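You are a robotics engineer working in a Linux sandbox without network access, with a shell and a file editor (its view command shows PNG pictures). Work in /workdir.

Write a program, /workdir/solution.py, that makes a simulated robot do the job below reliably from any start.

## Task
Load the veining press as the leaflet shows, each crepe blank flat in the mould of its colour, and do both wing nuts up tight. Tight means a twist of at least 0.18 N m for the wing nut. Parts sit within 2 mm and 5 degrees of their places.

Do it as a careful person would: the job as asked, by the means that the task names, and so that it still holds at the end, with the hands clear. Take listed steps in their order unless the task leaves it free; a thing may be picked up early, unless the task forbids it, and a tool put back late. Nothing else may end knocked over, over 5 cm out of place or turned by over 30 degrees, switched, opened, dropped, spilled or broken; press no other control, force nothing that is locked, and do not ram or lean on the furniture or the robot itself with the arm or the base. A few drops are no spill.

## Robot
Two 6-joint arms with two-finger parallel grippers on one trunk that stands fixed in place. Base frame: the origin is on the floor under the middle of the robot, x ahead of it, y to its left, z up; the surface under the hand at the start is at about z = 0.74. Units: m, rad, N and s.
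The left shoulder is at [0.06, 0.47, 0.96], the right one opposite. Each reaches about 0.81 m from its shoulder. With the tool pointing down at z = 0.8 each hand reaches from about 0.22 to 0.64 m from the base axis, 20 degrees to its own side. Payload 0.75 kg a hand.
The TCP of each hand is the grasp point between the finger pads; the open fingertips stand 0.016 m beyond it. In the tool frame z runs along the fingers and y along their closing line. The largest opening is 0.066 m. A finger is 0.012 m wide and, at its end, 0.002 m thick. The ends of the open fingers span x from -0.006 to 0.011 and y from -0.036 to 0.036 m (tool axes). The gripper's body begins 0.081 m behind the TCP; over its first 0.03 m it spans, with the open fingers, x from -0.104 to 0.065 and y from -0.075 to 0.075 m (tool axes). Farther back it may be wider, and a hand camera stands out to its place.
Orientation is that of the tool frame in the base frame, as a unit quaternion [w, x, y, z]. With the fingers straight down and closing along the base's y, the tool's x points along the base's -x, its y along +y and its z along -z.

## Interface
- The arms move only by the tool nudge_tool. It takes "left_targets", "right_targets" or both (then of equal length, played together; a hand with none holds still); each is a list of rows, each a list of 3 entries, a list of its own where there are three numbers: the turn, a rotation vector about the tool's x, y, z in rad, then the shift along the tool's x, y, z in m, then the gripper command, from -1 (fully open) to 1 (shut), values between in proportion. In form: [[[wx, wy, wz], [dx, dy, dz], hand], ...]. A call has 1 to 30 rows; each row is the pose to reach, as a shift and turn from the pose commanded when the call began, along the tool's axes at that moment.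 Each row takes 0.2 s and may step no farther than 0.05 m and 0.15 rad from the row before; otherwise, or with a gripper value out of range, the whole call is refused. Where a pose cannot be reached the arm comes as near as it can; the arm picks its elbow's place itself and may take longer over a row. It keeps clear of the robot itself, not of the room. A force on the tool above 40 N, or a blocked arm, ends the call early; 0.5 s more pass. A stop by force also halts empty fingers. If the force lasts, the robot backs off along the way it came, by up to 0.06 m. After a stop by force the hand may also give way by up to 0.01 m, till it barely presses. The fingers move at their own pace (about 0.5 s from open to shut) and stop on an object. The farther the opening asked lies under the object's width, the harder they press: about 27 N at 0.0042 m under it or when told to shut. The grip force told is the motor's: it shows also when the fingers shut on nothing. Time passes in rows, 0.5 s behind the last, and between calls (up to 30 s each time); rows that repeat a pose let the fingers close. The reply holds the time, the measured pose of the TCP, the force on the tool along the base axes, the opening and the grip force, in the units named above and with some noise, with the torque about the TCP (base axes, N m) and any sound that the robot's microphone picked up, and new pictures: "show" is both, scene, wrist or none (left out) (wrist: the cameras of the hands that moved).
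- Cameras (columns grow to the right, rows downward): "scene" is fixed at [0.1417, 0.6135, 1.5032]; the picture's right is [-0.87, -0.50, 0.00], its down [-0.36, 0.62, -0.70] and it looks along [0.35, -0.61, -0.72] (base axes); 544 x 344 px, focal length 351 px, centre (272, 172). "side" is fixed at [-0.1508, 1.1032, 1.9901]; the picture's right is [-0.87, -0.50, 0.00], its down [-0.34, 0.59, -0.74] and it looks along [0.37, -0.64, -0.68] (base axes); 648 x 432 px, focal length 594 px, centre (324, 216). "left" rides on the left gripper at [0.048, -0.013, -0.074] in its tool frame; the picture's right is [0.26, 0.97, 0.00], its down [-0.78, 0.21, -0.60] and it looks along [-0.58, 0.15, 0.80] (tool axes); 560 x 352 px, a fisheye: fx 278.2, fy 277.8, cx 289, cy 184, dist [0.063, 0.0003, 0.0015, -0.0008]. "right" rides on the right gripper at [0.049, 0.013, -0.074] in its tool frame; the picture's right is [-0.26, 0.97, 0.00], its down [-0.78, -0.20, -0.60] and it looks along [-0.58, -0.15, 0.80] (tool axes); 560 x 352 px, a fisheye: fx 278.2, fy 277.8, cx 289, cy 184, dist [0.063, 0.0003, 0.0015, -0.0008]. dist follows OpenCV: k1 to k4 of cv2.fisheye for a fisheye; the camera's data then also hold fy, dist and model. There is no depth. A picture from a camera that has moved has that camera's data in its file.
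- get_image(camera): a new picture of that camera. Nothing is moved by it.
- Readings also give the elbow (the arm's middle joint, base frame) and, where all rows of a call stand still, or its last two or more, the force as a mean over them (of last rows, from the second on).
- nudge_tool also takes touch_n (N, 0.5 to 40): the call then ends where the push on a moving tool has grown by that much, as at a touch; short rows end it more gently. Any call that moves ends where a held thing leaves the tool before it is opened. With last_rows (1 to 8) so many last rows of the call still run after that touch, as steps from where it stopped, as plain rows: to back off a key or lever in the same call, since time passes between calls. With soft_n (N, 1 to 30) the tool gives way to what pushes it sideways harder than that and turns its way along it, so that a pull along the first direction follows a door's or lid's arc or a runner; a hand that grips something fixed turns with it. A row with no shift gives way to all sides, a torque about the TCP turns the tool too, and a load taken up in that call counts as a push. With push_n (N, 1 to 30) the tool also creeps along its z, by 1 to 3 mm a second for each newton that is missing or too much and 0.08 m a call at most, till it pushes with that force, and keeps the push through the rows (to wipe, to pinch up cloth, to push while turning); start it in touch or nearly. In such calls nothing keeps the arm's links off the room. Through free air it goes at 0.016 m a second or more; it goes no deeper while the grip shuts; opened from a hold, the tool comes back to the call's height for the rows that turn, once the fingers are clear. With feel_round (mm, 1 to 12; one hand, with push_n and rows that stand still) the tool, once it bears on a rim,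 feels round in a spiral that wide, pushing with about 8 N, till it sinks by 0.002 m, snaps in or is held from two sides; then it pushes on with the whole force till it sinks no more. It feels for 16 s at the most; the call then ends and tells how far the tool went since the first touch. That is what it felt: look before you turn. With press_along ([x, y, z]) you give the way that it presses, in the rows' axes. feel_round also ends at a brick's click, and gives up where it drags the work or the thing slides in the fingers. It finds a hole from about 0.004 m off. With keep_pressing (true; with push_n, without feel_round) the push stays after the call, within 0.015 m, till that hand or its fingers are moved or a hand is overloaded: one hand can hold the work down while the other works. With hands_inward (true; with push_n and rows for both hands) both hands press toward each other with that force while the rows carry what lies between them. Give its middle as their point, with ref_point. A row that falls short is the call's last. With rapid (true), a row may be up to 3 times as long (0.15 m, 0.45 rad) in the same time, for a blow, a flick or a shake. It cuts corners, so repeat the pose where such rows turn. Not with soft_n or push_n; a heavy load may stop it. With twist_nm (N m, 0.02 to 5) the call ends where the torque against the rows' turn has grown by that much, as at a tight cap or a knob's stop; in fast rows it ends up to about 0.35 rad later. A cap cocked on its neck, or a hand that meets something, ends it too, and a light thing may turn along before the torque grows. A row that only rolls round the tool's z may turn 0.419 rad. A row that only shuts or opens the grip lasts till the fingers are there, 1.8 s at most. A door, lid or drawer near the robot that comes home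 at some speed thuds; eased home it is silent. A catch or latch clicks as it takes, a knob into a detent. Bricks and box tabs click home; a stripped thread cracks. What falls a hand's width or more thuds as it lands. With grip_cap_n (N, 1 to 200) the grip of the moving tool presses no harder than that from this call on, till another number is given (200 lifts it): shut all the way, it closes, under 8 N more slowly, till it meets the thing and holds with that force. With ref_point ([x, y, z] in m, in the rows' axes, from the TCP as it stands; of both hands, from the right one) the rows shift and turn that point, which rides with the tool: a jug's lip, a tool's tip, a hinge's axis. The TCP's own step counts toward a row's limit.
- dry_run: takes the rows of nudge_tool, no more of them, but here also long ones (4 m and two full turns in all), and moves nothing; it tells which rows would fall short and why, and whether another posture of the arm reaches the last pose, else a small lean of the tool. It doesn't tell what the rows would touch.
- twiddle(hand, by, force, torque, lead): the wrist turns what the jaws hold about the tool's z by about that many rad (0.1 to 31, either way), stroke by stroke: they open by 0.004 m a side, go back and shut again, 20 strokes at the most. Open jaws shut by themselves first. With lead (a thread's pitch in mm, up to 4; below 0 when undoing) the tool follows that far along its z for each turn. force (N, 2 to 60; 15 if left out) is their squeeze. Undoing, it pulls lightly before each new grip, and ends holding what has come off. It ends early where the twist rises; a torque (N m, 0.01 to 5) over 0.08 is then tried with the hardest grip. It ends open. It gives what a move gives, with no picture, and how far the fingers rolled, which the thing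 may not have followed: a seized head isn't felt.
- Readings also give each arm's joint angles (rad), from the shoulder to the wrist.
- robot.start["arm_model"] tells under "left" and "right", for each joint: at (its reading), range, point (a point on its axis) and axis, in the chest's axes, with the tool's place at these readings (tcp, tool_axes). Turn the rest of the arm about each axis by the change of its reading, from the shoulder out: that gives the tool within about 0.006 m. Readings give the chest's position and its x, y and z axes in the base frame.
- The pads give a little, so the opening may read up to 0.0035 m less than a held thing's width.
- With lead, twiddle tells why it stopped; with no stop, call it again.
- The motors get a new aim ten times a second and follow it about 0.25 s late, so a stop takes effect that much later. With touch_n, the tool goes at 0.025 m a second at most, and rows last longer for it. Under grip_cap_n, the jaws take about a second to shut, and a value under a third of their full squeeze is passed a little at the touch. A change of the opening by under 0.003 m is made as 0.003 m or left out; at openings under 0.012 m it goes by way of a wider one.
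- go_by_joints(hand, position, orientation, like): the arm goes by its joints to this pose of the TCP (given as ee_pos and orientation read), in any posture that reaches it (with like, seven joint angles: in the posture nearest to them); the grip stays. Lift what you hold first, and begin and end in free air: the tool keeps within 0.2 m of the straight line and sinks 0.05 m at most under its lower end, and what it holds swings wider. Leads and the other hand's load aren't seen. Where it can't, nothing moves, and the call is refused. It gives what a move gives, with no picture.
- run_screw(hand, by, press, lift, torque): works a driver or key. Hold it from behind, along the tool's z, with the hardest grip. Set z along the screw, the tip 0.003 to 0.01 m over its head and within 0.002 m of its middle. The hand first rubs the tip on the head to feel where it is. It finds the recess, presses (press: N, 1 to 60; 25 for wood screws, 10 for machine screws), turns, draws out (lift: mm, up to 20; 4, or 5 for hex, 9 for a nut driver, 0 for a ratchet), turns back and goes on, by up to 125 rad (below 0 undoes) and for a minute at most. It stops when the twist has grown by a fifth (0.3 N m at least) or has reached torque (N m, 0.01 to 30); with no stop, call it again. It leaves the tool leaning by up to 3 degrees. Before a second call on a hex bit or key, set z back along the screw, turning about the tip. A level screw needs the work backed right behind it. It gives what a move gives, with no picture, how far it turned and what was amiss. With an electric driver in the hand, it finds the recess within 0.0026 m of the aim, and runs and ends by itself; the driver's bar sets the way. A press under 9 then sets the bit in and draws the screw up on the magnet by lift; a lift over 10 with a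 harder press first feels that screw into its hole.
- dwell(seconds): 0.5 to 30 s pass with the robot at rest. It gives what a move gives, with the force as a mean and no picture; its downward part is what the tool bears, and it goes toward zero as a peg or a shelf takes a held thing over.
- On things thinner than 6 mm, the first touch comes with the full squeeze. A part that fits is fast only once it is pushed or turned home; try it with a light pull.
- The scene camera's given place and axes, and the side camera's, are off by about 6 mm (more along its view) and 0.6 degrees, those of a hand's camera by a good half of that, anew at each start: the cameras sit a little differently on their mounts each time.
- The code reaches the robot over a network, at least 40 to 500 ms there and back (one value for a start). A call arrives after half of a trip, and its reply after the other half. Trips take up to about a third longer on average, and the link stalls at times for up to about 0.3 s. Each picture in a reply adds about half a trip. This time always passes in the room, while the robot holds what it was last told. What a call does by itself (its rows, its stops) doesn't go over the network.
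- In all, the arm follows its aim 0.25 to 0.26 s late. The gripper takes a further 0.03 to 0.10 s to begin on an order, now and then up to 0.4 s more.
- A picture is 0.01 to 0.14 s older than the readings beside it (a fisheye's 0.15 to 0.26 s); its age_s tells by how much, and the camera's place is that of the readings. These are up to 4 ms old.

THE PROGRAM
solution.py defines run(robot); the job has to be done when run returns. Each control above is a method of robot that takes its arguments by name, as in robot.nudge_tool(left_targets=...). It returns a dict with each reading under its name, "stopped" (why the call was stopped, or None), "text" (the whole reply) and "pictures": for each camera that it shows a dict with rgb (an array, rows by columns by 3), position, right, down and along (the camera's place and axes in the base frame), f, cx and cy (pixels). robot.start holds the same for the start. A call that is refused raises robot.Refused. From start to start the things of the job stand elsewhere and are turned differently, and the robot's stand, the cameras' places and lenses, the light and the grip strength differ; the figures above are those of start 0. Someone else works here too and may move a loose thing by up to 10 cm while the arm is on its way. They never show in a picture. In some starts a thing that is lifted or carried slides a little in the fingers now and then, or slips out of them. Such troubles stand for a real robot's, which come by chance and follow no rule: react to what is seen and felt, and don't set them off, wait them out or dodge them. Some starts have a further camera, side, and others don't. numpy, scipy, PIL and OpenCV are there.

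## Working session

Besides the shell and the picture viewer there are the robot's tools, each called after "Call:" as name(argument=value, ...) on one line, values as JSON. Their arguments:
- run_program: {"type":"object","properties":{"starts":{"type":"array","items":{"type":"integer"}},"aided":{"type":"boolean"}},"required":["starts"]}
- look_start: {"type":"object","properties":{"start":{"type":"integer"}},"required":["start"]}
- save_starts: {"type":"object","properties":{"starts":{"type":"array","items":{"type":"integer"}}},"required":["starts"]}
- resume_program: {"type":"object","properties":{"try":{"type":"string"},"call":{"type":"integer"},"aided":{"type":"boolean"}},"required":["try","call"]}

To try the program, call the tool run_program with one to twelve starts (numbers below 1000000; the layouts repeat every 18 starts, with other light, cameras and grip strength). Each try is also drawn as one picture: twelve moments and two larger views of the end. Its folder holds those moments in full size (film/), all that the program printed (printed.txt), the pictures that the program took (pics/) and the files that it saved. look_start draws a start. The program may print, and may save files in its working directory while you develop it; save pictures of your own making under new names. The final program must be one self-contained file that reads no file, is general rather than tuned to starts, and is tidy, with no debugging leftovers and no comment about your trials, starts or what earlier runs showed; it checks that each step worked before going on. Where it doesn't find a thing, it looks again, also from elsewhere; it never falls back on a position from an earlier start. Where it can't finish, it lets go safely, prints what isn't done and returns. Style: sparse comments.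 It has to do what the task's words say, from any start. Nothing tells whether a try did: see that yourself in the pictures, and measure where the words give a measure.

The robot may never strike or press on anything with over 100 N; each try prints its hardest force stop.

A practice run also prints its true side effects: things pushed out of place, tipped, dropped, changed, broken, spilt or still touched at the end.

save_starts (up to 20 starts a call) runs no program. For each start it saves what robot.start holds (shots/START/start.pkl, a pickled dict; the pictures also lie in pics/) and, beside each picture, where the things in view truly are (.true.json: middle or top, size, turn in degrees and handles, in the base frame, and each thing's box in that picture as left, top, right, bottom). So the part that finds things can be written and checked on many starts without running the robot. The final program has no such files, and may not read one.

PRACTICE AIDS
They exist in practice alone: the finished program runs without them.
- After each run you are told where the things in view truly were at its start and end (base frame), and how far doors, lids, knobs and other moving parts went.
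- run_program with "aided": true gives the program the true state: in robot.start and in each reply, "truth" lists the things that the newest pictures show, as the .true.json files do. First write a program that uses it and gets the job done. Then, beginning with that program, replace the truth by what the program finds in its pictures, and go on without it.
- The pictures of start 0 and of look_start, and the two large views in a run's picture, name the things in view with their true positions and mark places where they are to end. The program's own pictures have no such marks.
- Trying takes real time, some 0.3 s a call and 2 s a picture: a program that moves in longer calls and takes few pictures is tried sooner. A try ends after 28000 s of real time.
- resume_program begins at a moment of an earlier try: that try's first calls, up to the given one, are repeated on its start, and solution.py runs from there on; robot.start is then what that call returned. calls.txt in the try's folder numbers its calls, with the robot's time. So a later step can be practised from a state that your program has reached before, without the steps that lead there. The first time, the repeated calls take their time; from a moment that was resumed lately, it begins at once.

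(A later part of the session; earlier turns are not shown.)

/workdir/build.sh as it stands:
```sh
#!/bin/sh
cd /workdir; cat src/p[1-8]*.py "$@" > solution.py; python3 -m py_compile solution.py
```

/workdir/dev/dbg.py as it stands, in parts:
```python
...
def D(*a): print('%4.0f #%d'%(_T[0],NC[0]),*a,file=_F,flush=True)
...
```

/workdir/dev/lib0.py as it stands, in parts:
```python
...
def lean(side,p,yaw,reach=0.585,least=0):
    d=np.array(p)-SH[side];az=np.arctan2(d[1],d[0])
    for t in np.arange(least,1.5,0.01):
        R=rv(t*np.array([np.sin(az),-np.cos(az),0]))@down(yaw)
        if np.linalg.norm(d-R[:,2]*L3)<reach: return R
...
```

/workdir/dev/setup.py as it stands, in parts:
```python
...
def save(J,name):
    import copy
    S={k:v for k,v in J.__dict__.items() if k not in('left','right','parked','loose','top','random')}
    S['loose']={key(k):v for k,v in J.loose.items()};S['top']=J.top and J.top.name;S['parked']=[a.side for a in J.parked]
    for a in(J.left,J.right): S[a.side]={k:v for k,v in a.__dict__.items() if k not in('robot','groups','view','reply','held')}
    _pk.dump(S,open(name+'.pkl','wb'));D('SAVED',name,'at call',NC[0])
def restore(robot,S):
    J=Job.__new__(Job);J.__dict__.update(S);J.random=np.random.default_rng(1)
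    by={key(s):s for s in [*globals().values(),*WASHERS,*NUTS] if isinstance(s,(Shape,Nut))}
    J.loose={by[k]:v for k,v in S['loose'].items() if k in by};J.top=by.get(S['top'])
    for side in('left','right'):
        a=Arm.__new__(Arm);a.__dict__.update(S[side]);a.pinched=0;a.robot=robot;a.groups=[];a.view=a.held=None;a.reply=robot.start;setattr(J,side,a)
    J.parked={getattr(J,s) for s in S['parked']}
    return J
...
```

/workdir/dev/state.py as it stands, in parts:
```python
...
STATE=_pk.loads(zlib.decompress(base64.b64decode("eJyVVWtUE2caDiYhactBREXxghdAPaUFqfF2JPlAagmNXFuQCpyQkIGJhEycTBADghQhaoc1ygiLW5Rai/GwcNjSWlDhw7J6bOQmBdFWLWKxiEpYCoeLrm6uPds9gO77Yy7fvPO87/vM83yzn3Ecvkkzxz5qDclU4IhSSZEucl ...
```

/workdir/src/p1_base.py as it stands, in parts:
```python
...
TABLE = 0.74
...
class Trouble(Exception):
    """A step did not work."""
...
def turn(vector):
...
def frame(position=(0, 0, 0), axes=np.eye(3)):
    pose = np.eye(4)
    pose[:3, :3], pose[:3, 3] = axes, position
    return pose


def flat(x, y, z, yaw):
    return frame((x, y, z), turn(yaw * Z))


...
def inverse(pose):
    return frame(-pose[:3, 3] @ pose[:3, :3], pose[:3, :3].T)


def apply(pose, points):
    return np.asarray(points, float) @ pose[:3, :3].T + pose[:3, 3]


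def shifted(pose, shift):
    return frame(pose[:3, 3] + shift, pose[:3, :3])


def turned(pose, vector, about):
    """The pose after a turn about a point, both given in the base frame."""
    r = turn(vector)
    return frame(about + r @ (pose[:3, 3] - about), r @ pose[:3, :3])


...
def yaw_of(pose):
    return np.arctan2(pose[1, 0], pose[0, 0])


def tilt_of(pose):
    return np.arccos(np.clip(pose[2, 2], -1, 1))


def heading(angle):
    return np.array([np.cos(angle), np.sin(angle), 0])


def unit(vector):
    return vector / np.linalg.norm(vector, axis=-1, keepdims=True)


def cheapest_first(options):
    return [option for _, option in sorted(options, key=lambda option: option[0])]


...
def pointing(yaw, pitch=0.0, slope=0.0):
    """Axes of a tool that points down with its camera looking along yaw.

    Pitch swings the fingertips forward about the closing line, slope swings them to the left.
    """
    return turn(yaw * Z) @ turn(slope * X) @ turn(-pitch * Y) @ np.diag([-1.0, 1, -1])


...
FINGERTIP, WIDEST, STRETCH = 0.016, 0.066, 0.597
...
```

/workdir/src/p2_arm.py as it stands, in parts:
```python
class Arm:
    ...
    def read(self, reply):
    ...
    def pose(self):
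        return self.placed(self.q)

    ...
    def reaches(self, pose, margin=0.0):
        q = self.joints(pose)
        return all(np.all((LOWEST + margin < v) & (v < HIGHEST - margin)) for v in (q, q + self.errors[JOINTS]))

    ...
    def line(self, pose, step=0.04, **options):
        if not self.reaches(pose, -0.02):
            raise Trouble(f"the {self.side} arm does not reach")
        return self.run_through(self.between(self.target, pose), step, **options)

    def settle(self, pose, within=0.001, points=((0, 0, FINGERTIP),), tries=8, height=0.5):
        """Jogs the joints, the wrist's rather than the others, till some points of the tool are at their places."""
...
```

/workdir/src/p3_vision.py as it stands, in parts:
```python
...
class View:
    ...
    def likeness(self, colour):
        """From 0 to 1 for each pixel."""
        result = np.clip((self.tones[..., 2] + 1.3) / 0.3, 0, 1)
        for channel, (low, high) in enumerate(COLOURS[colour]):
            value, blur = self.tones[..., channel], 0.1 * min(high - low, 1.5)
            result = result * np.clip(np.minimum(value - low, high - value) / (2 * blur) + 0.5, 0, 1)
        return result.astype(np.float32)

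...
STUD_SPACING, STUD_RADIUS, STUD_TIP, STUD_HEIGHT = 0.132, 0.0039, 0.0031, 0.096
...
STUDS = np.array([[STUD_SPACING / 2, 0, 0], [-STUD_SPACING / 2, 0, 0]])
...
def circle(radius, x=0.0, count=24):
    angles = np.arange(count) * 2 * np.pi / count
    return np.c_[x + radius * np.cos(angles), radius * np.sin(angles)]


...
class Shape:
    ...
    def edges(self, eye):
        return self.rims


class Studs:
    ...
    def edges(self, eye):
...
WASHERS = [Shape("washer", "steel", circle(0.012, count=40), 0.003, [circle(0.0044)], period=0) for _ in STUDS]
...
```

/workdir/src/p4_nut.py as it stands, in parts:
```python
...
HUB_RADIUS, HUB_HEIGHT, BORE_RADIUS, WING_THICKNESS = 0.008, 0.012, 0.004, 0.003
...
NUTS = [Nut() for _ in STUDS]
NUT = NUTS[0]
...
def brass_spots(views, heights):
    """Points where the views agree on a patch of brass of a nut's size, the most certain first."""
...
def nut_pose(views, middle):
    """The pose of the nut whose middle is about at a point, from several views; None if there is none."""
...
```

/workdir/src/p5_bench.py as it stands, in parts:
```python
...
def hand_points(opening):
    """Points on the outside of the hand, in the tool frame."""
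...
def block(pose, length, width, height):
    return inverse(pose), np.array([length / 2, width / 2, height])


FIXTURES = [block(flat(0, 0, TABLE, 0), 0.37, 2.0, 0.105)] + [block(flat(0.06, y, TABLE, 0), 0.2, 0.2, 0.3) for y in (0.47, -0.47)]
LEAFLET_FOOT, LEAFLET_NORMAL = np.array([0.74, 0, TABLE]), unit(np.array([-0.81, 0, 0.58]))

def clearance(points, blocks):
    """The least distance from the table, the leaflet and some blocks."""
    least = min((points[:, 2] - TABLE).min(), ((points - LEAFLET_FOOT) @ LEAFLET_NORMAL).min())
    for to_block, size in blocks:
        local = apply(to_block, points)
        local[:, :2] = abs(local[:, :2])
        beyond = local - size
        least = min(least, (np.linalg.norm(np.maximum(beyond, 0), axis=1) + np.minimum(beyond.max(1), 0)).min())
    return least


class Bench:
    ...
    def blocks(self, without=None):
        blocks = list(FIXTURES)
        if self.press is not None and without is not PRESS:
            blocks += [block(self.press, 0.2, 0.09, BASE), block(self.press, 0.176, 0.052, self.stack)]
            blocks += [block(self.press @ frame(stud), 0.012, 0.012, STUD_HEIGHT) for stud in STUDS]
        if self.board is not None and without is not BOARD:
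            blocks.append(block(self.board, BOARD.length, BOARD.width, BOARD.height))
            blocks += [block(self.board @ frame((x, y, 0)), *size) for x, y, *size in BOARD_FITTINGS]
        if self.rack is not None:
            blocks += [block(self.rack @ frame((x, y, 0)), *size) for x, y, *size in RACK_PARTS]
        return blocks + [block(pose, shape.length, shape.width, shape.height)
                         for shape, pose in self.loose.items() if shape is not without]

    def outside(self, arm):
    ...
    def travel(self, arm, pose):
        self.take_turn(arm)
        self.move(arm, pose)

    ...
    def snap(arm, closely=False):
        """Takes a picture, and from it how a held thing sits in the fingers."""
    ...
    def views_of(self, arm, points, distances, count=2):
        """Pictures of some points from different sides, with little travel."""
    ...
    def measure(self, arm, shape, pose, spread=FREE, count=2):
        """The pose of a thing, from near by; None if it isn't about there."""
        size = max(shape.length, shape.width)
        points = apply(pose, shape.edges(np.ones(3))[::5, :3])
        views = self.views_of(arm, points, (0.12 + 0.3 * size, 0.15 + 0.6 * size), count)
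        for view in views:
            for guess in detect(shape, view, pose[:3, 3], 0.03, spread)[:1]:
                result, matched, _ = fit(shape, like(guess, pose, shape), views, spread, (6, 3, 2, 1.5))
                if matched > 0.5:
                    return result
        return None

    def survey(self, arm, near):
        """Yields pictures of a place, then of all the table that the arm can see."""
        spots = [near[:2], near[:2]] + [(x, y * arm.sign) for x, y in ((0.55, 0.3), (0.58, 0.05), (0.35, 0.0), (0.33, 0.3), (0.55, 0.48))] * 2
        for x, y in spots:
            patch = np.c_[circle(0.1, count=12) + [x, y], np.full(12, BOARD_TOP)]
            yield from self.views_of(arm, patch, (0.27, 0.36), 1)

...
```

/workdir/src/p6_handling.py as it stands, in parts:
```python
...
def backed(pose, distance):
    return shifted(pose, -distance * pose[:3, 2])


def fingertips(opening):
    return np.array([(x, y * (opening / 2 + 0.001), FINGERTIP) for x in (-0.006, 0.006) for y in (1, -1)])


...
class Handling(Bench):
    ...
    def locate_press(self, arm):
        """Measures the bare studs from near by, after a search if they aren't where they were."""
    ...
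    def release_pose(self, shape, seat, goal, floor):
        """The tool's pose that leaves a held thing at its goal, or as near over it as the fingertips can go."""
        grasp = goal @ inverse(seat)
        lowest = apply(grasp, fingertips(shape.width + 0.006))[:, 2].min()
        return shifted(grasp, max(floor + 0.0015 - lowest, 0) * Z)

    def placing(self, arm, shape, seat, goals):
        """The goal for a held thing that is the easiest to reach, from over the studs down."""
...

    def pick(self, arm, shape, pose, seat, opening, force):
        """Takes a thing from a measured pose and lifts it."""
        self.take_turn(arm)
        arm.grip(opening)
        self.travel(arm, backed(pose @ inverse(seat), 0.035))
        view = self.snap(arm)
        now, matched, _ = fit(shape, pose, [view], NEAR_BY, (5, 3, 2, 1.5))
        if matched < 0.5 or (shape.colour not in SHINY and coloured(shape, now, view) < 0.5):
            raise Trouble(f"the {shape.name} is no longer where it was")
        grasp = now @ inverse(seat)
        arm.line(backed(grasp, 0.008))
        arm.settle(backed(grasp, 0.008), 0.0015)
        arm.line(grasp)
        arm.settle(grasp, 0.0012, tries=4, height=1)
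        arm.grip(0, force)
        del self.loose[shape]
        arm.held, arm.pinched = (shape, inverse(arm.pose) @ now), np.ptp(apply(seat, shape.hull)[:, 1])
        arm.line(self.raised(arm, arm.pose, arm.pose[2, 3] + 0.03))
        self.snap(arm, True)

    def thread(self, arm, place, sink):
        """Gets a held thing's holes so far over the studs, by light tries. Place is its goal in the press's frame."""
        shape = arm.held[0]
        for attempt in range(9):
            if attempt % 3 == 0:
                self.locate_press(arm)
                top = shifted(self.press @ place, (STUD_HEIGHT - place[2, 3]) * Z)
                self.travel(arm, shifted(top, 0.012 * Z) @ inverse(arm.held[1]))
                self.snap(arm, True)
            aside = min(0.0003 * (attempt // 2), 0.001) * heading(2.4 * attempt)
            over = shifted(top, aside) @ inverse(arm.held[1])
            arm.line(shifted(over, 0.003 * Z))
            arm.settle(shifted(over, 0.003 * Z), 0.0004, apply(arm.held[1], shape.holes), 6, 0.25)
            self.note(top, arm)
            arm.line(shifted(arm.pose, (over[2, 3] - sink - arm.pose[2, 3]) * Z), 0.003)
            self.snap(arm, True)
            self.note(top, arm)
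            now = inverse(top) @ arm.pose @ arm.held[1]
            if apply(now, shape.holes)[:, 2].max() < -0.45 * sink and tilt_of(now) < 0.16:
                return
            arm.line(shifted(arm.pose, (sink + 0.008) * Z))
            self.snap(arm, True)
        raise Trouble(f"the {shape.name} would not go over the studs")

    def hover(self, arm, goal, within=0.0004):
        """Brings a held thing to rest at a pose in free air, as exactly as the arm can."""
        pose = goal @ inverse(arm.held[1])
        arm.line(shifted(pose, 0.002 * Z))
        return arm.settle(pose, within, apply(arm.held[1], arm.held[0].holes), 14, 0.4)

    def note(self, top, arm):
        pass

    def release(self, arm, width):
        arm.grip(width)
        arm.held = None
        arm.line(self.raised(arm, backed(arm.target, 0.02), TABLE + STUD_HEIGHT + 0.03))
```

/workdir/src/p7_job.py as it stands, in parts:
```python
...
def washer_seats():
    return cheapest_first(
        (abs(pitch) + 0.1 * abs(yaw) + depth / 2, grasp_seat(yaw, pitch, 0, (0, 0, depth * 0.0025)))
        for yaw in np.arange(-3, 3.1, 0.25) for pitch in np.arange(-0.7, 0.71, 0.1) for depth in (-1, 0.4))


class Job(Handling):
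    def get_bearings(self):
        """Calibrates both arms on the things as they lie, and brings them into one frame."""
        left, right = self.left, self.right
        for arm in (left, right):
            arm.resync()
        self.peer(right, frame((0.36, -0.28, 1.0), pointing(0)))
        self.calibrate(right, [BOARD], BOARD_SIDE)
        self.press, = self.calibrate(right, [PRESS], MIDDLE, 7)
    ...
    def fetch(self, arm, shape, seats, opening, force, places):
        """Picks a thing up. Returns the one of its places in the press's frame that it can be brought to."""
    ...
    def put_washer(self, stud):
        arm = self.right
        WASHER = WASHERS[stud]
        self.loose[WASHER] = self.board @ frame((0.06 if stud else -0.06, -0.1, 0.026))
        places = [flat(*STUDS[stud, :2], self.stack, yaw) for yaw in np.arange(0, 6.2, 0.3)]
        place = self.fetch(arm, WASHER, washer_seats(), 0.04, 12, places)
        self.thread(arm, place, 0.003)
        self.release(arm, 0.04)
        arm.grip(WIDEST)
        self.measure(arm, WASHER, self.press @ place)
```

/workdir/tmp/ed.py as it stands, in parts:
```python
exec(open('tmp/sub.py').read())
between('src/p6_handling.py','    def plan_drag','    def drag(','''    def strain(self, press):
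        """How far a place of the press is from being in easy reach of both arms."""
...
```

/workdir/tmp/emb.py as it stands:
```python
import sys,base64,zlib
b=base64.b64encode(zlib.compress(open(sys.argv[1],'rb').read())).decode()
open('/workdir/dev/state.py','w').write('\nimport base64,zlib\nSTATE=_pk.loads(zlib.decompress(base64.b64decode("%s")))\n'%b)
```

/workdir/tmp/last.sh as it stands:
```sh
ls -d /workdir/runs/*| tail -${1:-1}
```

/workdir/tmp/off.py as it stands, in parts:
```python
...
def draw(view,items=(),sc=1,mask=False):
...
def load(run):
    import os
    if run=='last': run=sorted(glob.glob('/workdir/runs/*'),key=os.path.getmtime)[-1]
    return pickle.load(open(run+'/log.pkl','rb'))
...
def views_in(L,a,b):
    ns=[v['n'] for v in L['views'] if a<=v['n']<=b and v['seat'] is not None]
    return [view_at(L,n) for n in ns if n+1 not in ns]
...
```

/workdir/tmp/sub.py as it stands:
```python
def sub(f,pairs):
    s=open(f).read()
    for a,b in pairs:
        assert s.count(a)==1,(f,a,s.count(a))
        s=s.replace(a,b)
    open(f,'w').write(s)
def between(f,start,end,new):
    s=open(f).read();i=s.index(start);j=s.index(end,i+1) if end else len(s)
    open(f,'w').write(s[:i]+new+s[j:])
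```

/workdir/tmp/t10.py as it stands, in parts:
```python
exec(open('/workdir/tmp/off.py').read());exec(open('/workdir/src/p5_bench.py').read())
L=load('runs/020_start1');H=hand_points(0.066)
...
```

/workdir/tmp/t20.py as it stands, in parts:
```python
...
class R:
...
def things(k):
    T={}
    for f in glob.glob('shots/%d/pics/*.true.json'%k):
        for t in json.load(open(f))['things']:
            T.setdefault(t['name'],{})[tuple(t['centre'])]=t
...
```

```bash
cd /workdir && cat dev/e22.py; python3 tmp/emb.py runs/034_start1/s1.pkl
cat > dev/e23.py <<'EOF'

def truth(arm,name):
    return [([round(v,4) for v in t['centre']],t.get('tilt')) for t in arm.reply.get('truth',[]) if name in t['name']]
@guarded
def run(robot):
    J=restore(robot,STATE);arm=J.right
    W=WASHERS[0]
    J.loose[W]=flat(0.413,-0.1736,0.766,0)
    for stud,offs in ((0,[(0,0),(0.8,0),(0,0.8),(-0.8,0),(0,-0.8),(1.5,0),(0,1.5),(-1.5,0)]),(1,[(0,0),(0.8,0),(0,0.8),(-0.8,0),(0,-0.8),(0,-1.5)])):
        places=[flat(*STUDS[stud,:2],J.stack,yaw) for yaw in np.arange(0,6.2,0.3)]
        if arm.held is None:
            place=J.fetch(arm,W,washer_seats(),0.04,200,places)
        else:
            place=inverse(J.press)@J.placing(arm,W,arm.held[1],[J.press@p for p in places])
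        J.locate_press(arm)
        top=shifted(J.press@place,(STUD_HEIGHT-place[2,3])*Z)
        J.travel(arm,shifted(top,0.012*Z)@inverse(arm.held[1]));J.snap(arm,True)
        for o in offs:
            off=np.r_[o,0]*1e-3
            left=J.hover(arm,shifted(top,off+0.0015*Z))
            D('stud',stud,'off',o,'left %.2f'%(left*1e3),'at',(arm.pose@arm.held[1])[:3,3]*1e3-top[:3,3]*1e3)
            arm.line(shifted(arm.pose,-0.0085*Z),0.003)
            J.snap(arm,True)
            now=arm.pose@arm.held[1]
            D('      ->',(now[:3,3]-top[:3,3])*1e3,'tilt %.1f'%np.degrees(tilt_of(now)),'open %.1f'%(arm.opening*1e3),arm.reply['right_contact_force'])
            arm.line(shifted(arm.pose,0.018*Z));J.snap(arm,True)
            if tilt_of(arm.pose@arm.held[1])>0.15: D('tilted');return
EOF
./build.sh dev/dbg.py dev/setup.py dev/state.py dev/e23.py
```

```text
@guarded
def run(robot):
    J=restore(robot,STATE);arm=J.right
    D('strain',J.strain(J.press));J.drag_press();J.locate_press(arm);D('strain',J.strain(J.press));save(J,'s1')
    for stud,offs in((0,(0.0025*X,0.0025*Y,0.0015*X,-0.0015*Y,0*X)),(1,(0*X,))):
        W=WASHERS[stud];J.loose[W]=J.board@frame((0.06 if stud else -0.06,-0.1,0.026))
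        for off in offs:
            places=[flat(*STUDS[stud,:2],STUD_HEIGHT+0.0008,yaw) for yaw in np.arange(0,6.2,0.3)]
            place=J.fetch(arm,W,washer_seats(),0.04,200,places)
            J.locate_press(arm);top=shifted(J.press@place,off)
            J.travel(arm,shifted(top,0.012*Z)@inverse(arm.held[1]));J.snap(arm,True)
            n=NC[0];e=J.hover(arm,top);D('hover',off*1e3,'left %.2f'%(e*1e3),NC[0]-n);J.snap(arm,True);J.note(top,arm)
            J.release(arm,0.04);arm.look();t=[t for t in arm.reply['truth'] if 'washer' in t['name'] or 'base' in t['name']];D([(x['centre'],x['tilt']) for x in t])
            t=min([x for x in t if 'washer' in x['name']],key=lambda x:np.linalg.norm(x['centre']-top[:3,3]))
            J.loose[W]=frame(np.array(t['centre'])-0.0015*Z)
        del J.loose[W]
    save(J,'s2')
```

Call:
resume_program(try="034_start1", call=445)

```text
start 1: the program ran to its end; ended at 1063 s after 94 calls; force stops 0; side effects: press washer is still touched; picture: runs/035_start1/film.png
truly, at the start (base frame, m): veining press base middle [0.534, 0.103, 0.788], turned -11.0 degrees; leaf mould middle [0.564, 0.377, 0.773], turned -86.0 degrees; wired leaf blank middle [0.682, -0.205, 0.767], turned -90.0 degrees; petal mould middle [0.412, 0.366, 0.773], turned -86.0 degrees; wired petal blank middle [0.617, -0.205, 0.767], turned -90.0 degrees; cover mould middle [0.64, 0.383, 0.773], turned -86.0 degrees; pressure plate middle [0.488, 0.371, 0.773], turned -86.0 degrees; thick washer middle [0.481, -0.145, 0.767], turned -90.0 degrees; thick washer middle [0.482, -0.265, 0.767], turned -90.0 degrees; wing nut middle [0.532, -0.089, 0.75], turned 25.0 degrees; wing nut middle [0.51, -0.302, 0.766], turned -11.0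 degrees; blank board middle [0.582, -0.205, 0.755], turned -90.0 degrees; blue linen napkin middle [0.527, -0.51, 0.76], its own corners [[0.515, -0.512, 0.741], [0.455, -0.566, 0.741], [0.544, -0.542, 0.787], [0.643, -0.487, 0.741]], 16% lying open
truly, at the end (base frame, m): veining press base middle [0.309, -0.02, 0.788], turned -16.0 degrees; leaf mould middle [0.309, -0.021, 0.769], turned 164.0 degrees; petal mould middle [0.309, -0.021, 0.783], turned 164.0 degrees; cover mould middle [0.309, -0.021, 0.797], turned 164.0 degrees; pressure plate middle [0.309, -0.021, 0.811], turned 164.0 degrees; thick washer middle [0.374, -0.037, 0.852], turned -40.0 degrees; thick washer middle [0.399, -0.294, 0.767], turned -96.0 degrees; wing nut middle [0.532, -0.089, 0.75], turned 25.0 degrees; wing nut middle [0.42, -0.334, 0.766], turned -18.0 degrees; blank board middle [0.504, -0.245, 0.755], turned -96.0 degrees; mould board middle [0.526, 0.374, 0.753], turned -86.0 degrees; yellow t-shirt middle [0.568, 0.668, 0.775], its own corners (two of the hem, then the upper outer ends) [[0.628, 0.693, 0.741], [0.577, 0.646, 0.741], [0.464, 0.68, 0.742], [0.544, 0.708, 0.741]], the middle of its top edge [0.552, 0.689, 0.817], 17% lying open
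```

```bash
cd /workdir && cat $(sh tmp/last.sh)/dbg.txt
```

```text
 952 #5 measure right washer -> (413.0 -173.4 766.8 yaw -1.0 tilt 1.2)
 952 #5 choose_seat right washer -> pos [ 0.   0.  13.5] toolz [ 0.  0. -1.] tooly [0. 1. 0.]
 973 #18    held washer m 0.96 moved [ 0.67 -1.   -0.05  2.79  1.44 -0.02]
 973 #18 pick right washer -> None
 978 #20    held washer m 0.98 moved [ 0.06  0.05 -0.12  1.26  0.06 -0.03]
 981 #22    held washer m 1.00 moved [-0.53 -0.09  0.79 -0.43 -1.7  -0.12]
 981 #22    fit studs 2 (310.3 -17.6 740.0 yaw -14.2 tilt 0.0) m 0.82 s 0.88 moved [-0.37  0.11 -0.   -0.   -0.   -0.07]
 986 #25    held washer m 0.94 moved [ 0.67  0.15 -0.95  0.23  2.18  0.14]
 989 #28 stud 0 off (0, 0) left 0.34 at [0.01 0.05 2.33]
 991 #30    held washer m 0.85 moved [-0.85 -0.26  1.38 -0.38 -2.71  0.47]
 991 #30       -> [ 1.41  1.42 -6.22] tilt 2.7 open 22.7 [0.3, 0.3, -0.3]
 994 #32    held washer m 1.00 moved [ 0.39  0.16 -0.64 -0.35  1.43  0.09]
1001 #38 stud 0 off (0.8, 0) left 0.24 at [ 0.97 -0.16  1.42]
1004 #41       -> [ 1.33  0.42 -5.94] tilt 0.6 open 22.7 [-0.4, 0.1, -0.1]
1006 #43    held washer m 0.98 moved [ 0.21  0.07 -0.26  0.06  1.01  0.05]
1014 #50 stud 0 off (0, 0.8) left 0.36 at [-0.32  0.83  1.11]
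1018 #53    held washer m 0.90 moved [ 0.25 -0.04 -0.44 -0.21  2.11  0.13]
1018 #53       -> [ 0.4   1.09 -6.4 ] tilt 1.9 open 22.7 [1.4, 0.8, 0.3]
1030 #64 stud 0 off (-0.8, 0) left 0.40 at [-0.92 -0.18  2.33]
1032 #66       -> [-0.12 -0.48 -4.01] tilt 0.3 open 22.7 [0.3, -0.9, -0.8]
1038 #72 stud 0 off (0, -0.8) left 0.35 at [-0.35 -0.81  1.36]
1041 #74    held washer m 0.85 moved [-0.26 -0.08  0.36 -0.1  -1.25  0.51]
1041 #74       -> [ 0.22 -0.24 -6.72] tilt 1.4 open 22.7 [1.4, 0.6, 0.5]
1043 #76    held washer m 1.00 moved [ 0.28  0.07 -0.38 -0.06  1.17  0.07]
1058 #89 stud 0 off (1.5, 0) left 0.18 at [1.46 0.02 1.07]
1060 #91    held washer m 0.96 moved [ 0.31 -0.04 -0.06  0.13 10.13  0.55]
1060 #91       -> [ 1.96  1.04 -1.66] tilt 8.9 open 22.6 [0.0, 0.5, 4.0]
1063 #94    held washer m 1.00 moved [ 0.46  0.1  -0.77 -0.06  1.04  0.08]
1063 #94 tilted
1063 #94 cpu 2
```

```bash
cd /workdir && cat > tmp/t24.py <<'EOF'
exec(open('/workdir/tmp/t20.py').read().split("if __name__")[0])
for k in range(18):
    T=things(k);b=T['blank board'][0];B=flat(*b['centre'][:2],0.74,np.radians(b['yaw']))
    print(k,b['centre'][:2],b['yaw'],T['veining press base'][0]['centre'][:2],[(t['centre'],t['yaw'],t.get('tilt'),np.round(apply(inverse(B),t['centre'])[:2]*1e3).tolist()) for t in T.get('wing nut',[])], len(T.get('thick washer',[])))
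print(T['wing nut'][0]); print(T.keys())
EOF
python3 tmp/t24.py; cat tmp/t23.py | head -60
```

```text
0 [0.575, -0.228] -100.0 [0.572, 0.012] [([0.637, -0.146, 0.766], -91.0, 90, [-92.0, 47.0]), ([0.545, -0.324, 0.766], 115.0, 90, [100.0, -13.0])] 2
1 [0.582, -0.205] -90.0 [0.534, 0.103] [([0.532, -0.089, 0.75], 25.0, 0, [-116.0, -50.0]), ([0.51, -0.302, 0.766], -11.0, 90, [97.0, -72.0])] 2
2 [0.577, -0.273] -88.0 [0.496, -0.048] [([0.693, -0.334, 0.766], -175.0, 90, [65.0, 114.0]), ([0.541, -0.394, 0.75], -179.0, 0, [120.0, -40.0])] 2
3 [0.587, -0.328] -92.0 [0.501, -0.02] [([0.619, -0.454, 0.748], 7.0, 90, [125.0, 36.0]), ([0.556, -0.352, 0.766], -143.0, 90, [25.0, -30.0])] 2
4 [0.58, -0.322] -85.0 [0.576, -0.041] [([0.602, -0.202, 0.753], -124.0, 36, [-118.0, 32.0]), ([0.531, -0.348, 0.766], 43.0, 90, [22.0, -51.0])] 2
5 [0.581, -0.296] -93.0 [0.492, -0.022] [([0.598, -0.45, 0.748], -142.0, 90, [153.0, 25.0]), ([0.526, -0.377, 0.766], -41.0, 90, [84.0, -51.0])] 2
6 [0.584, -0.298] -93.0 [0.506, -0.053] [([0.615, -0.173, 0.748], -40.0, 90, [-126.0, 24.0]), ([0.531, -0.396, 0.766], 170.0, 90, [101.0, -48.0])] 2
7 [0.591, -0.347] -90.0 [0.591, 0.035] [([0.608, -0.166, 0.748], -178.0, 90, [-181.0, 17.0]), ([0.511, -0.357, 0.766], 68.0, 90, [10.0, -80.0])] 2
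8 [0.577, -0.301] -84.0 [0.581, 0.029] [([0.714, -0.369, 0.766], -135.0, 90, [82.0, 129.0]), ([0.55, -0.407, 0.766], -66.0, 90, [103.0, -38.0])] 2
9 [0.578, -0.261] -92.0 [0.526, 0.013] [([0.679, -0.136, 0.747], -23.0, 122, [-128.0, 97.0]), ([0.556, -0.337, 0.766], -55.0, 90, [77.0, -19.0])] 2
exec(open('/workdir/tmp/off.py').read())
L=load('last');L2=load('runs/028_start1')
p=flat(.3281,.0072,.74,np.radians(2.7));pl=flat(.3262,.0097,.74,np.radians(2.1))
sets=[([view_at(L,n) for n in (21,23)],p,0.081)]+[(views_in(L2,a,b),P,h+.003) for a,b,P,h in((35,38,pl,.022),(71,74,p,.036),(108,111,pl,.036),(146,149,p,.05),(189,193,pl,.05),(229,233,pl,.064))]
for STUD_RADIUS,STUD_TIP in ((.0038,.0026),(.0038,.003),(.0038,.0033),(.004,.003),(.0036,.003)):
    print(STUD_RADIUS,STUD_TIP)
    o=[]
    for vs,P,h in sets:
        r=[fit(Studs(h),P,w,LEVEL,(8,5,3,2,1.5)) for w in (vs[:1],vs[-1:],vs)]
        o.append('%.1f %.2f %s'%(np.linalg.norm(err(r[0][0],r[1][0])[:2]),r[2][1],err(r[2][0],P)[[0,1,5]].round(1)))
    print(' | '.join(o))Traceback (most recent call last):
  File "/workdir/tmp/t24.py", line 3, in <module>
    T=things(k);b=T['blank board'][0];B=flat(*b['centre'][:2],0.74,np.radians(b['yaw']))
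                  ~^^^^^^^^^^^^^^^
KeyError: 'blank board'
```

```bash
cd /workdir && cat > tmp/t24.py <<'EOF'
exec(open('/workdir/tmp/t20.py').read().split("if __name__")[0])
for k in range(10,18):
    T=things(k);b=T.get('blank board',[dict(centre=[0,0,0],yaw=0)])[0];B=flat(*b['centre'][:2],0.74,np.radians(b['yaw']))
    print(k,b['centre'][:2],b['yaw'],T['veining press base'][0]['centre'][:2],[(t['centre'],t['yaw'],t.get('tilt'),np.round(apply(inverse(B),t['centre'])[:2]*1e3).tolist()) for t in T.get('wing nut',[])], len(T.get('thick washer',[])))
print(T['wing nut'][0]); print(T.keys())
EOF
python3 tmp/t24.py
```

```text
10 [0, 0] 0 [0.612, 0.074] [([0.593, -0.347, 0.748], -122.0, 90, [593.0, -347.0]), ([0.55, -0.265, 0.768], -90.0, 0, [550.0, -265.0])] 2
11 [0.576, -0.335] -99.0 [0.53, -0.037] [([0.596, -0.433, 0.766], 122.0, 90, [94.0, 35.0]), ([0.518, -0.328, 0.766], 93.0, 90, [2.0, -58.0])] 2
12 [0.581, -0.297] -89.0 [0.602, -0.088] [([0.575, -0.22, 0.766], 158.0, 90, [-77.0, -5.0]), ([0.542, -0.318, 0.766], -102.0, 90, [20.0, -39.0])] 2
13 [0.586, -0.339] -92.0 [0.551, 0.013] [([0.613, -0.428, 0.766], 155.0, 90, [88.0, 30.0]), ([0.561, -0.333, 0.766], 82.0, 90, [-5.0, -25.0])] 2
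14 [0.585, -0.305] -90.0 [0.562, -0.062] [([0.521, -0.435, 0.748], -18.0, 90, [130.0, -64.0]), ([0.55, -0.365, 0.768], -90.0, 0, [60.0, -35.0])] 2
15 [0.585, -0.2] -87.0 [0.572, 0.102] [([0.538, -0.315, 0.752], -166.0, 63, [112.0, -53.0]), ([0.539, -0.238, 0.766], -163.0, 90, [36.0, -48.0])] 2
16 [0.576, -0.246] -100.0 [0.582, 0.131] [([0.605, -0.131, 0.751], 48.0, 72, [-118.0, 9.0]), ([0.452, -0.328, 0.766], 155.0, 90, [102.0, -108.0])] 2
17 [0.575, -0.33] -99.0 [0.496, -0.015] [([0.476, -0.189, 0.748], -147.0, 90, [-124.0, -120.0]), ([0.551, -0.414, 0.766], -145.0, 90, [87.0, -11.0])] 2
{'name': 'wing nut', 'centre': [0.476, -0.189, 0.748], 'size': [0.039, 0.016, 0.021], 'yaw': -147.0, 'tilt': 90, 'foot_top_z': [0.74, 0.756], 'box': [92, 115, 108, 137]}
dict_keys(['veining press base', 'leaf mould', 'wired leaf blank', 'petal mould', 'wired petal blank', 'cover mould', 'pressure plate', 'thick washer', 'wing nut', 'blank board', 'mould board', 'blue linen napkin'])
```

```bash
cd /workdir && cat > tmp/t25.py <<'EOF'
exec(open('/workdir/tmp/t20.py').read().split("if __name__")[0])
J=Job(R(pickle.load(open('shots/1/start.pkl','rb'))));a=J.right
J.press=flat(.31,-.02,.74,-.25);J.stack=.078;J.board=flat(.504,-.245,.74,np.radians(-96))
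hand=hand_points(0.05);bl=J.blocks()
for x,y in ((0.26,-0.15),(0.3,-0.15),(0.26,-0.22),(0.3,-0.22),(0.33,-0.22),(0.26,-0.3),(0.3,-0.3),(0.33,-0.3),(0.3,-0.38),(0.34,-0.42),(0.42,-0.12),(0.45,-0.08)):
    out=[]
    for sg in (1,-1):
        row=[]
        for yaw in np.radians(np.arange(-180,180,30)):
            best=0
            for p in np.arange(0,1.01,0.05):
                g=backed(frame((x,y,TABLE+0.008),pointing(yaw,sg*p)),FINGERTIP-0.004)
                if a.reaches(g,0.03) and a.reaches(backed(g,0.035),0.03) and clearance(apply(g,hand),bl)>0.0005 and clearance(apply(g,hand[hand[:,2]<-0.04]),bl)>0.006: best=p
            row.append('%2d'%np.degrees(best))
        out.append(' '.join(row))
    print(x,y,'|',' | '.join(out))
EOF
python3 tmp/t25.py
```

```text
0.26 -0.15 | 42 11  0  0  0  0  0  0  0  0 45 45 |  0  0  0  0 34 28 28  0  0  0  0  0
0.3 -0.15 | 37 11  0 11 11 11 22 11 14 45 40 34 |  2  0  0 34 34 34 34  0  8  0  0  0
0.26 -0.22 | 45 28  0  0  0  0  0  0  0  0 45 45 |  0  0  0  0 28 34 28 34 28  0  0  0
0.3 -0.22 | 40 14  5 42 14 11 22 11 14 45 40 40 |  2  0  0 40 31 28 34 31 28 28  0  0
0.33 -0.22 | 40  2 20 40 45 25 31 17 37 40 31 31 | 17  8 25 40 28 34 28 28 22 25 25  8
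0.26 -0.3 | 40  0  0  0  0  0  0  0  0  0 51 40 |  0  0  0  0 40 31 28 28 34  0  0  0
0.3 -0.3 | 31  0 34 45 14 11 22 11 14 45 51 40 |  2  0  0 40 40 28 34 28 34 34  0  0
0.33 -0.3 | 40  0  2  2 48 25 31 14 34  2  2 34 | 17  0 25  2  2 34 28 25  2  2 25  8
0.3 -0.38 | 17  0 40 45 14 11 22  8 14 45 51 51 |  2  0  0 40 40 40 34 28 28 34  0  0
0.34 -0.42 |  0 17 40 40 51 31 11 28 40 51 51 51 | 11 14 40 40 40 40 34 31 28 28 40 17
0.42 -0.12 |  0  0  0  0  0  0  0  0  0  0  0  0 |  0  0  0  0  0  0  0  0  0  0  0  0
0.45 -0.08 | 14  8  8  0  0  0  0  0  0 31 34 28 |  0  0 25 34 34 28 14  8  8  0  0  0
```

```bash
cd /workdir && git init -q 2>/dev/null; mv src/p7_job.py src/p8_job.py; python3 - <<'EOF'
import sys;sys.path.insert(0,'tmp')
from sub import *
sub('src/p5_bench.py',[('''FIXTURES = [''','''def block_of(shape, pose):
    level = flat(*pose[:3, 3], yaw_of(pose))
    points = apply(inverse(level) @ pose, shape.hull)
    low, high = points.min(0), points.max(0)
    return block(level @ frame((low + high) * [0.5, 0.5, 0]), *(high - low)[:2], high[2])


FIXTURES = ['''),
('''        return blocks + [block(pose, shape.length, shape.width, shape.height)
                         for shape, pose in self.loose.items() if shape is not without]
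''','''        return blocks + [block_of(shape, pose) for shape, pose in self.loose.items() if shape is not without]
'''),
('''        size = max(shape.length, shape.width)
        points = apply(pose, shape.edges(np.ones(3))[::5, :3])
''','''        if shape in NUTS:
            return self.measure_nut(arm, apply(pose, NUT.middle))
        size = max(shape.length, shape.width)
        points = apply(pose, shape.edges(np.ones(3))[::5, :3])
'''),
('''    def survey(self''','''    def measure_nut(self, arm, middle):
        views = self.views_of(arm, middle + np.c_[circle(0.025, count=12), np.zeros(12)], (0.12, 0.17), 3)
        for spot in sorted(brass_spots(views, [middle[2]]), key=lambda spot: np.linalg.norm(spot - middle)):
            pose = nut_pose(views, spot) if np.linalg.norm(spot - middle) < 0.035 else None
            if pose is not None:
                return pose
        return None

    def survey(self''')])
between('src/p6_handling.py','            aside = min(0.0003','            self.snap(arm, True)\n            self.note(top, arm)\n            now','''            self.hover(arm, shifted(top, min(0.0003 * (attempt // 2), 0.001) * heading(2.4 * attempt) + 0.002 * Z))
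            self.note(top, arm)
            arm.line(shifted(arm.pose, (top[2, 3] - sink - (arm.pose @ arm.held[1])[2, 3]) * Z), 0.003)
''')
sub('src/p6_handling.py',[('arm.held[0].holes), 14, 0.4)','arm.held[0].holes), 12, 0.3)')])
between('src/p8_job.py','        place = self.fetch(arm, WASHER','@@@' if 0 else None,'''        place = self.fetch(arm, WASHER, washer_seats(), 0.04, 200, places)
        self.thread(arm, place, 0.007)
        arm.line(self.release_pose(WASHER, arm.held[1], self.press @ place, TABLE + self.stack), 0.005)
        self.release(arm, 0.04)
        arm.grip(WIDEST)
        self.measure(arm, WASHER, self.press @ place)
        self.bare.remove(stud) if 0 else 0
''')
sub('src/p8_job.py',[('class Job(Handling)','class Job(Fastening)')])
EOF
cat > src/p7_nuts.py <<'EOF'

# ---------------------------------------------------------------- standing the nuts up and doing them up

# Pairs of points by which a nut can be pinched.
SPAN, HUB, ENDS, *SLANTS = 1e-3 * np.array([[[-19.4, 0, 14.7], [19.4, 0, 14.7]], [[0, -8, 7], [0, 8, 7]], [[0, 0, 0], [0, 0, 12]],
                                            [[-8, 0, 0], [18.4, 0, 21]], [[8, 0, 0], [-18.4, 0, 21]]])
SPARE_SPOTS = [(x, y) for y in (-0.36, -0.29, -0.43, -0.22) for x in (0.3, 0.34, 0.27)]


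def jaw_gap(seat):
    """An opening that clears a nut which is to sit so in the hand."""
    return min(2 * abs(apply(seat, NUT.hull)[:, 1]).max() + 0.01, WIDEST)


def nut_seats(pose, pairs, pitches, skews=(0,)):
    """Grips on a nut as it lies, the plainest first, with the width that each pinches."""
    options = []
    for rank, pair in enumerate(pairs):
        start, end = apply(pose, pair)
        line = unit(end - start)
        for side, skew, pitch, share in itertools.product((1, -1), skews, pitches, (1, 0.5)):
            slope = np.arcsin(side * line[2])
            if abs(slope) < 0.7 and (share == 1 or abs(slope) > 0.1):
                axes = pointing(np.arctan2(-side * line[0], side * line[1]) + skew, pitch, share * slope)
                for depth in (0.005, 0.003):
                    seat = inverse(frame((start + end) / 2 + (depth - FINGERTIP) * axes[:, 2], axes)) @ pose
                    cost = 0.3 * rank + abs(pitch) + 3 * abs(skew) + 3 * (1 - share) * abs(slope) + abs(slope) - 50 * depth
                    options.append((cost, (seat, np.linalg.norm(end - start))))
    return cheapest_first(options)


class Fastening(Handling):
    """The wing nuts."""

    def feasible(self, arm, grasp, opening, blocks):
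        if not all(arm.reaches(pose, 0.03) for pose in (grasp, backed(grasp, 0.035), shifted(grasp, 0.02 * Z))):
            return False
        points = hand_points(opening)
        return (clearance(apply(grasp, points), blocks) > 0.0005
                and clearance(apply(grasp, points[points[:, 2] < -0.04]), blocks) > 0.006)

    def spare_spots(self, nut):
        blocks = self.blocks(nut)
        room = [clearance(np.array([[x, y, TABLE + 1]]) * [1, 1, 0] + (TABLE + 0.01) * Z, blocks, False) for x, y in SPARE_SPOTS]
        return [spot for spot, gap in zip(SPARE_SPOTS, room) if gap > 0.045]

    def setting_down(self, arm, nut, seat, goals, most):
        """The tool's pose that leaves a held nut at one of some goals, or tipped from it by as little as need be."""
        blocks, gap = self.blocks(nut), jaw_gap(seat)
        for tipped in np.arange(0, most, 0.05):
            for goal in goals:
                tool = goal @ inverse(seat)
                tool = turned(tool, tipped * unit(np.cross(tool[:3, 2], -Z) + 1e-9), apply(goal, NUT.middle))
                lowest = min(apply(tool @ seat, NUT.hull)[:, 2].min(), apply(tool, fingertips(gap))[:, 2].min() - 0.001)
                tool = shifted(tool, (TABLE - lowest) * Z)
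                if self.feasible(arm, tool, gap, blocks):
                    return tool
        return None

    def flipping_seat(self, arm, nut, pose):
        """A slanting grip across the wings with which a lying nut can be stood up."""
        blocks = self.blocks(nut)
        seats = nut_seats(pose, [SPAN], np.r_[0.7:0.95:0.03, -0.75:-0.6:0.03]) if abs(pose[2, 0]) < 0.15 else []
        for seat, width in sorted(seats, key=lambda option: option[0][2, 2]):
            if seat[2, 2] < -0.55 and self.feasible(arm, pose @ inverse(seat), jaw_gap(seat), blocks):
                return seat, width
        return None

    def shift_nut(self, arm, nut):
        """Stands a nut up on a spare spot, or lays it there so that this can be done next."""
        pose, spots = self.loose[nut], self.spare_spots(nut)
        standing = [flat(x, y, TABLE, yaw) for x, y in spots for yaw in np.arange(0, 6.2, np.pi / 8)]
        grip, goals = self.flipping_seat(arm, nut, pose) if tilt_of(pose) > 0.5 else None, standing
        if grip is None:
            blocks = self.blocks(nut)
            options = nut_seats(pose, [SPAN, HUB, ENDS, *SLANTS], np.arange(-0.7, 0.95, 0.1), np.arange(-0.3, 0.31, 0.15))
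            grip = next((g for g in options if self.feasible(arm, pose @ inverse(g[0]), jaw_gap(g[0]), blocks)), None)
            if grip is None:
                raise Trouble("a wing nut can't be taken as it lies")
            if tilt_of(pose) > 0.8:
                lying = [goal @ frame(HUB_RADIUS * Z, turn(side * np.pi / 2 * X)) for goal in standing for side in (1, -1)]
                leans = [(self.flipping_seat(arm, nut, goal), goal) for goal in lying]
                goals = cheapest_first((lean[0][2, 2], goal) for lean, goal in leans if lean)[:24]
        seat, width = grip
        self.pick(arm, nut, pose, seat, jaw_gap(seat), 200, width)
        tool = self.setting_down(arm, nut, arm.held[1], goals, 1.6)
        if tool is None:
            raise Trouble("there is no room to put a wing nut down")
        self.travel(arm, shifted(tool, 0.02 * Z))
        arm.line(shifted(tool, 0.004 * Z))
        arm.settle(shifted(tool, 0.004 * Z), 0.001, tries=3, height=1)
        arm.line(tool, 0.003)
        self.loose[nut] = arm.pose @ arm.held[1]
        self.release(arm, jaw_gap(arm.held[1]))
        arm.grip(WIDEST)

EOF
python3 - <<'EOF'
import sys;sys.path.insert(0,'/workdir/tmp')
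from sub import *
sub('/workdir/src/p5_bench.py',[('''def clearance(points, blocks):
    """The least distance from the table, the leaflet and some blocks."""
    least = min((points[:, 2] - TABLE).min(), ((points - LEAFLET_FOOT) @ LEAFLET_NORMAL).min())
''','''def clearance(points, blocks, table=True):
    """The least distance from some blocks, the leaflet and the table."""
    least = min((points[:, 2] - TABLE).min() if table else 1, ((points - LEAFLET_FOOT) @ LEAFLET_NORMAL).min())
''')])
sub('/workdir/src/p7_nuts.py',[('np.array([[x, y, TABLE + 1]]) * [1, 1, 0] + (TABLE + 0.01) * Z','np.array([[x, y, TABLE]])')])
sub('/workdir/src/p6_handling.py',[('def pick(self, arm, shape, pose, seat, opening, force):','def pick(self, arm, shape, pose, seat, opening, force, width=None):'),
('now), np.ptp(apply(seat, shape.hull)[:, 1])','now), width or np.ptp(apply(seat, shape.hull)[:, 1])')])
EOF
cat > dev/e24.py <<'EOF'

def truth(arm,name):
    return [([round(v,4) for v in t['centre']],t.get('yaw'),t.get('tilt')) for t in arm.reply.get('truth',[]) if name in t['name']]
@guarded
def run(robot):
    J=restore(robot,STATE);arm=J.right
    for k in (0,1): J.put_washer(k);D(truth(arm,'washer'))
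    J.loose[NUTS[0]]=flat(0.532,-0.089,0.74,0);J.loose[NUTS[1]]=flat(0.42,-0.334,0.757,0)
    for n in NUTS: J.loose[n]=J.measure(arm,n,J.loose[n]);D(truth(arm,'nut'))
    save(J,'s2')
    for n in NUTS:
        for k in range(3):
            t=_tm.process_time();J.shift_nut(arm,n);D('cpu',_tm.process_time()-t)
            J.loose[n]=J.measure(arm,n,J.loose[n]);D(truth(arm,'nut'))
            if tilt_of(J.loose[n])<0.15: break
    save(J,'s3')
EOF
./build.sh dev/dbg.py dev/setup.py dev/state.py dev/e24.py
```

```text
(no output)
```

Call:
resume_program(try="034_start1", call=445, aided=true)

```text
start 1: the program ran to its end; ended at 1162 s after 125 calls; force stops 0; side effects: none; picture: runs/036_start1/film.png
truly, at the start (base frame, m): veining press base middle [0.534, 0.103, 0.788], turned -11.0 degrees; leaf mould middle [0.564, 0.377, 0.773], turned -86.0 degrees; wired leaf blank middle [0.682, -0.205, 0.767], turned -90.0 degrees; petal mould middle [0.412, 0.366, 0.773], turned -86.0 degrees; wired petal blank middle [0.617, -0.205, 0.767], turned -90.0 degrees; cover mould middle [0.64, 0.383, 0.773], turned -86.0 degrees; pressure plate middle [0.488, 0.371, 0.773], turned -86.0 degrees; thick washer middle [0.481, -0.145, 0.767], turned -90.0 degrees; thick washer middle [0.482, -0.265, 0.767], turned -90.0 degrees; wing nut middle [0.532, -0.089, 0.75], turned 25.0 degrees; wing nut middle [0.51, -0.302, 0.766], turned -11.0 degrees; blank board middle [0.582, -0.205, 0.755], turned -90.0 degrees; blue linen napkin middle [0.527, -0.51, 0.76], its own corners [[0.515, -0.512, 0.741], [0.455, -0.566, 0.741], [0.544, -0.542, 0.787], [0.643, -0.487, 0.741]], 16% lying open
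truly, at the end (base frame, m): veining press base middle [0.31, -0.019, 0.788], turned -14.0 degrees; leaf mould middle [0.309, -0.019, 0.769], turned 166.0 degrees; petal mould middle [0.309, -0.019, 0.783], turned 166.0 degrees; cover mould middle [0.309, -0.019, 0.797], turned 166.0 degrees; pressure plate middle [0.309, -0.019, 0.811], turned 166.0 degrees; thick washer middle [0.374, -0.035, 0.819], turned 50.0 degrees; thick washer middle [0.245, -0.003, 0.819], turned 67.0 degrees; wing nut middle [0.302, -0.363, 0.75], turned -178.0 degrees; wing nut middle [0.42, -0.334, 0.766], turned -18.0 degrees; blank board middle [0.504, -0.245, 0.755], turned -96.0 degrees; blue linen napkin middle [0.527, -0.51, 0.76], its own corners [[0.515, -0.512, 0.741], [0.455, -0.566, 0.741], [0.544, -0.542, 0.787], [0.643, -0.487, 0.741]], 16% lying open; mould board middle [0.526, 0.374, 0.753], turned -86.0 degrees; yellow t-shirt middle [0.568, 0.668, 0.775], its own corners (two of the hem, then the upper outer ends) [[0.628, 0.693, 0.741], [0.577, 0.646, 0.741], [0.464, 0.68, 0.742], [0.544, 0.708, 0.741]], the middle of its top edge [0.552, 0.689, 0.817], 17% lying open
```

```bash
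cd /workdir && cat $(sh tmp/last.sh)/dbg.txt
```

```text
 952 #5 measure right washer -> (413.0 -173.3 766.5 yaw -90.7 tilt 0.2)
 952 #5 choose_seat right washer -> pos [ 0.   0.  13.5] toolz [ 0.  0. -1.] tooly [0. 1. 0.]
 973 #16    held washer m 0.98 moved [-0.09 -0.55  0.02 -1.86  0.45  0.  ]
 973 #16 pick right washer -> None
 977 #18    held washer m 0.89 moved [ 0.15 -0.01 -0.18 -1.17  0.05  0.3 ]
 984 #20    held washer m 1.00 moved [-0.06  0.05 -0.04  0.69 -1.3   0.06]
 984 #20    fit studs 2 (310.3 -17.3 740.0 yaw -14.1 tilt 0.0) m 0.80 s 1.00 moved [-0.4   0.35 -0.   -0.   -0.    0.03]
1001 #35    at [-0.85 -0.29  2.85] open 22.7
1004 #37    held washer m 0.77 moved [ 0.72  0.17 -1.35 -0.16  2.26  0.25]
1004 #37    at [-0.1  -0.05 -5.05] open 22.7
1018 #46 measure right washer -> (374.8 -33.3 818.2 yaw 59.0 tilt 0.7)
1018 #46 [([0.374, -0.035, 0.819], 50.0, 0), ([0.399, -0.294, 0.767], -96.0, 0)]
1029 #52 measure right washer -> (401.2 -292.7 766.4 yaw -91.3 tilt 1.0)
1029 #52 choose_seat right washer -> pos [ 0.   0.  13.5] toolz [ 0.  0. -1.] tooly [0. 1. 0.]
1042 #61    held washer m 0.96 moved [-0.13 -1.21 -0.39 -0.85  0.46  0.  ]
1042 #61 pick right washer -> None
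1047 #63    held washer m 1.00 moved [-0.   -0.02  0.05  0.15 -1.44  0.02]
1051 #65    fit studs 2 (310.9 -17.9 740.0 yaw -13.8 tilt 0.0) m 0.72 s 1.00 moved [ 0.61 -0.55  0.    0.    0.    0.32]
1062 #73    at [-0.34 -0.15  2.09] open 22.7
1064 #75    at [ 0.49 -0.4  -0.48] open 22.7
1070 #80    at [0.28 0.01 2.95] open 22.7
1073 #82    at [ 1.15  0.68 -4.86] open 22.7
1086 #91 measure right washer -> (246.0 -1.7 818.1 yaw 72.2 tilt 1.1)
1086 #91 [([0.374, -0.035, 0.819], 50.0, 0), ([0.245, -0.003, 0.819], 67.0, 0)]
1103 #98 measure right wing nut -> (533.1 -87.3 740.2 yaw -154.5 tilt 0.6)
1103 #98 [([0.532, -0.089, 0.75], 25.0, 0), ([0.42, -0.334, 0.766], -18.0, 90)]
1117 #104 measure right wing nut -> (426.1 -322.3 765.9 yaw -17.9 tilt 89.8)
1117 #104 [([0.532, -0.089, 0.75], 25.0, 0), ([0.42, -0.334, 0.766], -18.0, 90)]
1117 #104 SAVED s2 at call 104
1130 #112    held wing nut m 0.77 moved [-2.13 -1.14  2.72  0.46  4.16  2.06]
1130 #112 pick right wing nut -> None
1144 #118 cpu 0.76402137
1162 #125 measure right wing nut -> None
1162 #125 [([0.302, -0.363, 0.75], -178.0, 0), ([0.42, -0.334, 0.766], -18.0, 90)]
1162 #125 Traceback (most recent call last):
  File "solution.py", line 1497, in run
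    try: f(robot)
         ~^^^^^^^
  File "solution.py", line 1558, in run
    if tilt_of(J.loose[n])<0.15: break
       ~~~~~~~^^^^^^^^^^^^
  File "solution.py", line 80, in tilt_of
    return np.arccos(np.clip(pose[2, 2], -1, 1))
                             ~~~~^^^^^^
TypeError: 'NoneType' object is not subscriptable

1162 #125 cpu 6
```

```bash
cd /workdir && cat tmp/mont.py; cat > tmp/v.py <<'EOF'
exec(open('/workdir/tmp/off.py').read())
L=load('last');vs=views_in(L,119,125)
p=flat(.303,-.361,.74,np.radians(2))
print(brass_spots(vs,[0.749]))
ims=[draw(v,[],1,True) for v in vs]+[cv2.cvtColor((v.likeness('brass')*255).astype(np.uint8),8) for v in vs]
cv2.imwrite('tmp/m1.png',np.vstack([np.hstack(ims[:3]),np.hstack(ims[3:6])]))
EOF
python3 tmp/v.py
```

```text
import sys,cv2,numpy as np
def mont(files,out,cols=3,scale=1,labels=None):
    ims=[cv2.imread(f) if isinstance(f,str) else f for f in files]
    ims=[cv2.resize(i,None,fx=scale,fy=scale,interpolation=cv2.INTER_CUBIC) for i in ims]
    h=max(i.shape[0] for i in ims);w=max(i.shape[1] for i in ims)
    rows=(len(ims)+cols-1)//cols
    M=np.zeros((rows*h,cols*w,3),np.uint8)
    for k,i in enumerate(ims):
        i=i.copy()
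        lab=labels[k] if labels else (files[k][-28:] if isinstance(files[k],str) else str(k))
        cv2.putText(i,lab,(3,14),0,0.45,(0,255,255),1)
        M[k//cols*h:k//cols*h+i.shape[0],k%cols*w:k%cols*w+i.shape[1]]=i
    cv2.imwrite(out,M)
if __name__=='__main__':
    mont(sys.argv[4:],sys.argv[1],int(sys.argv[2]),float(sys.argv[3]))
[array([ 0.31, -0.36,  0.76]), array([ 0.44, -0.33,  0.75]), array([ 0.25, -0.02,  0.75])]
```

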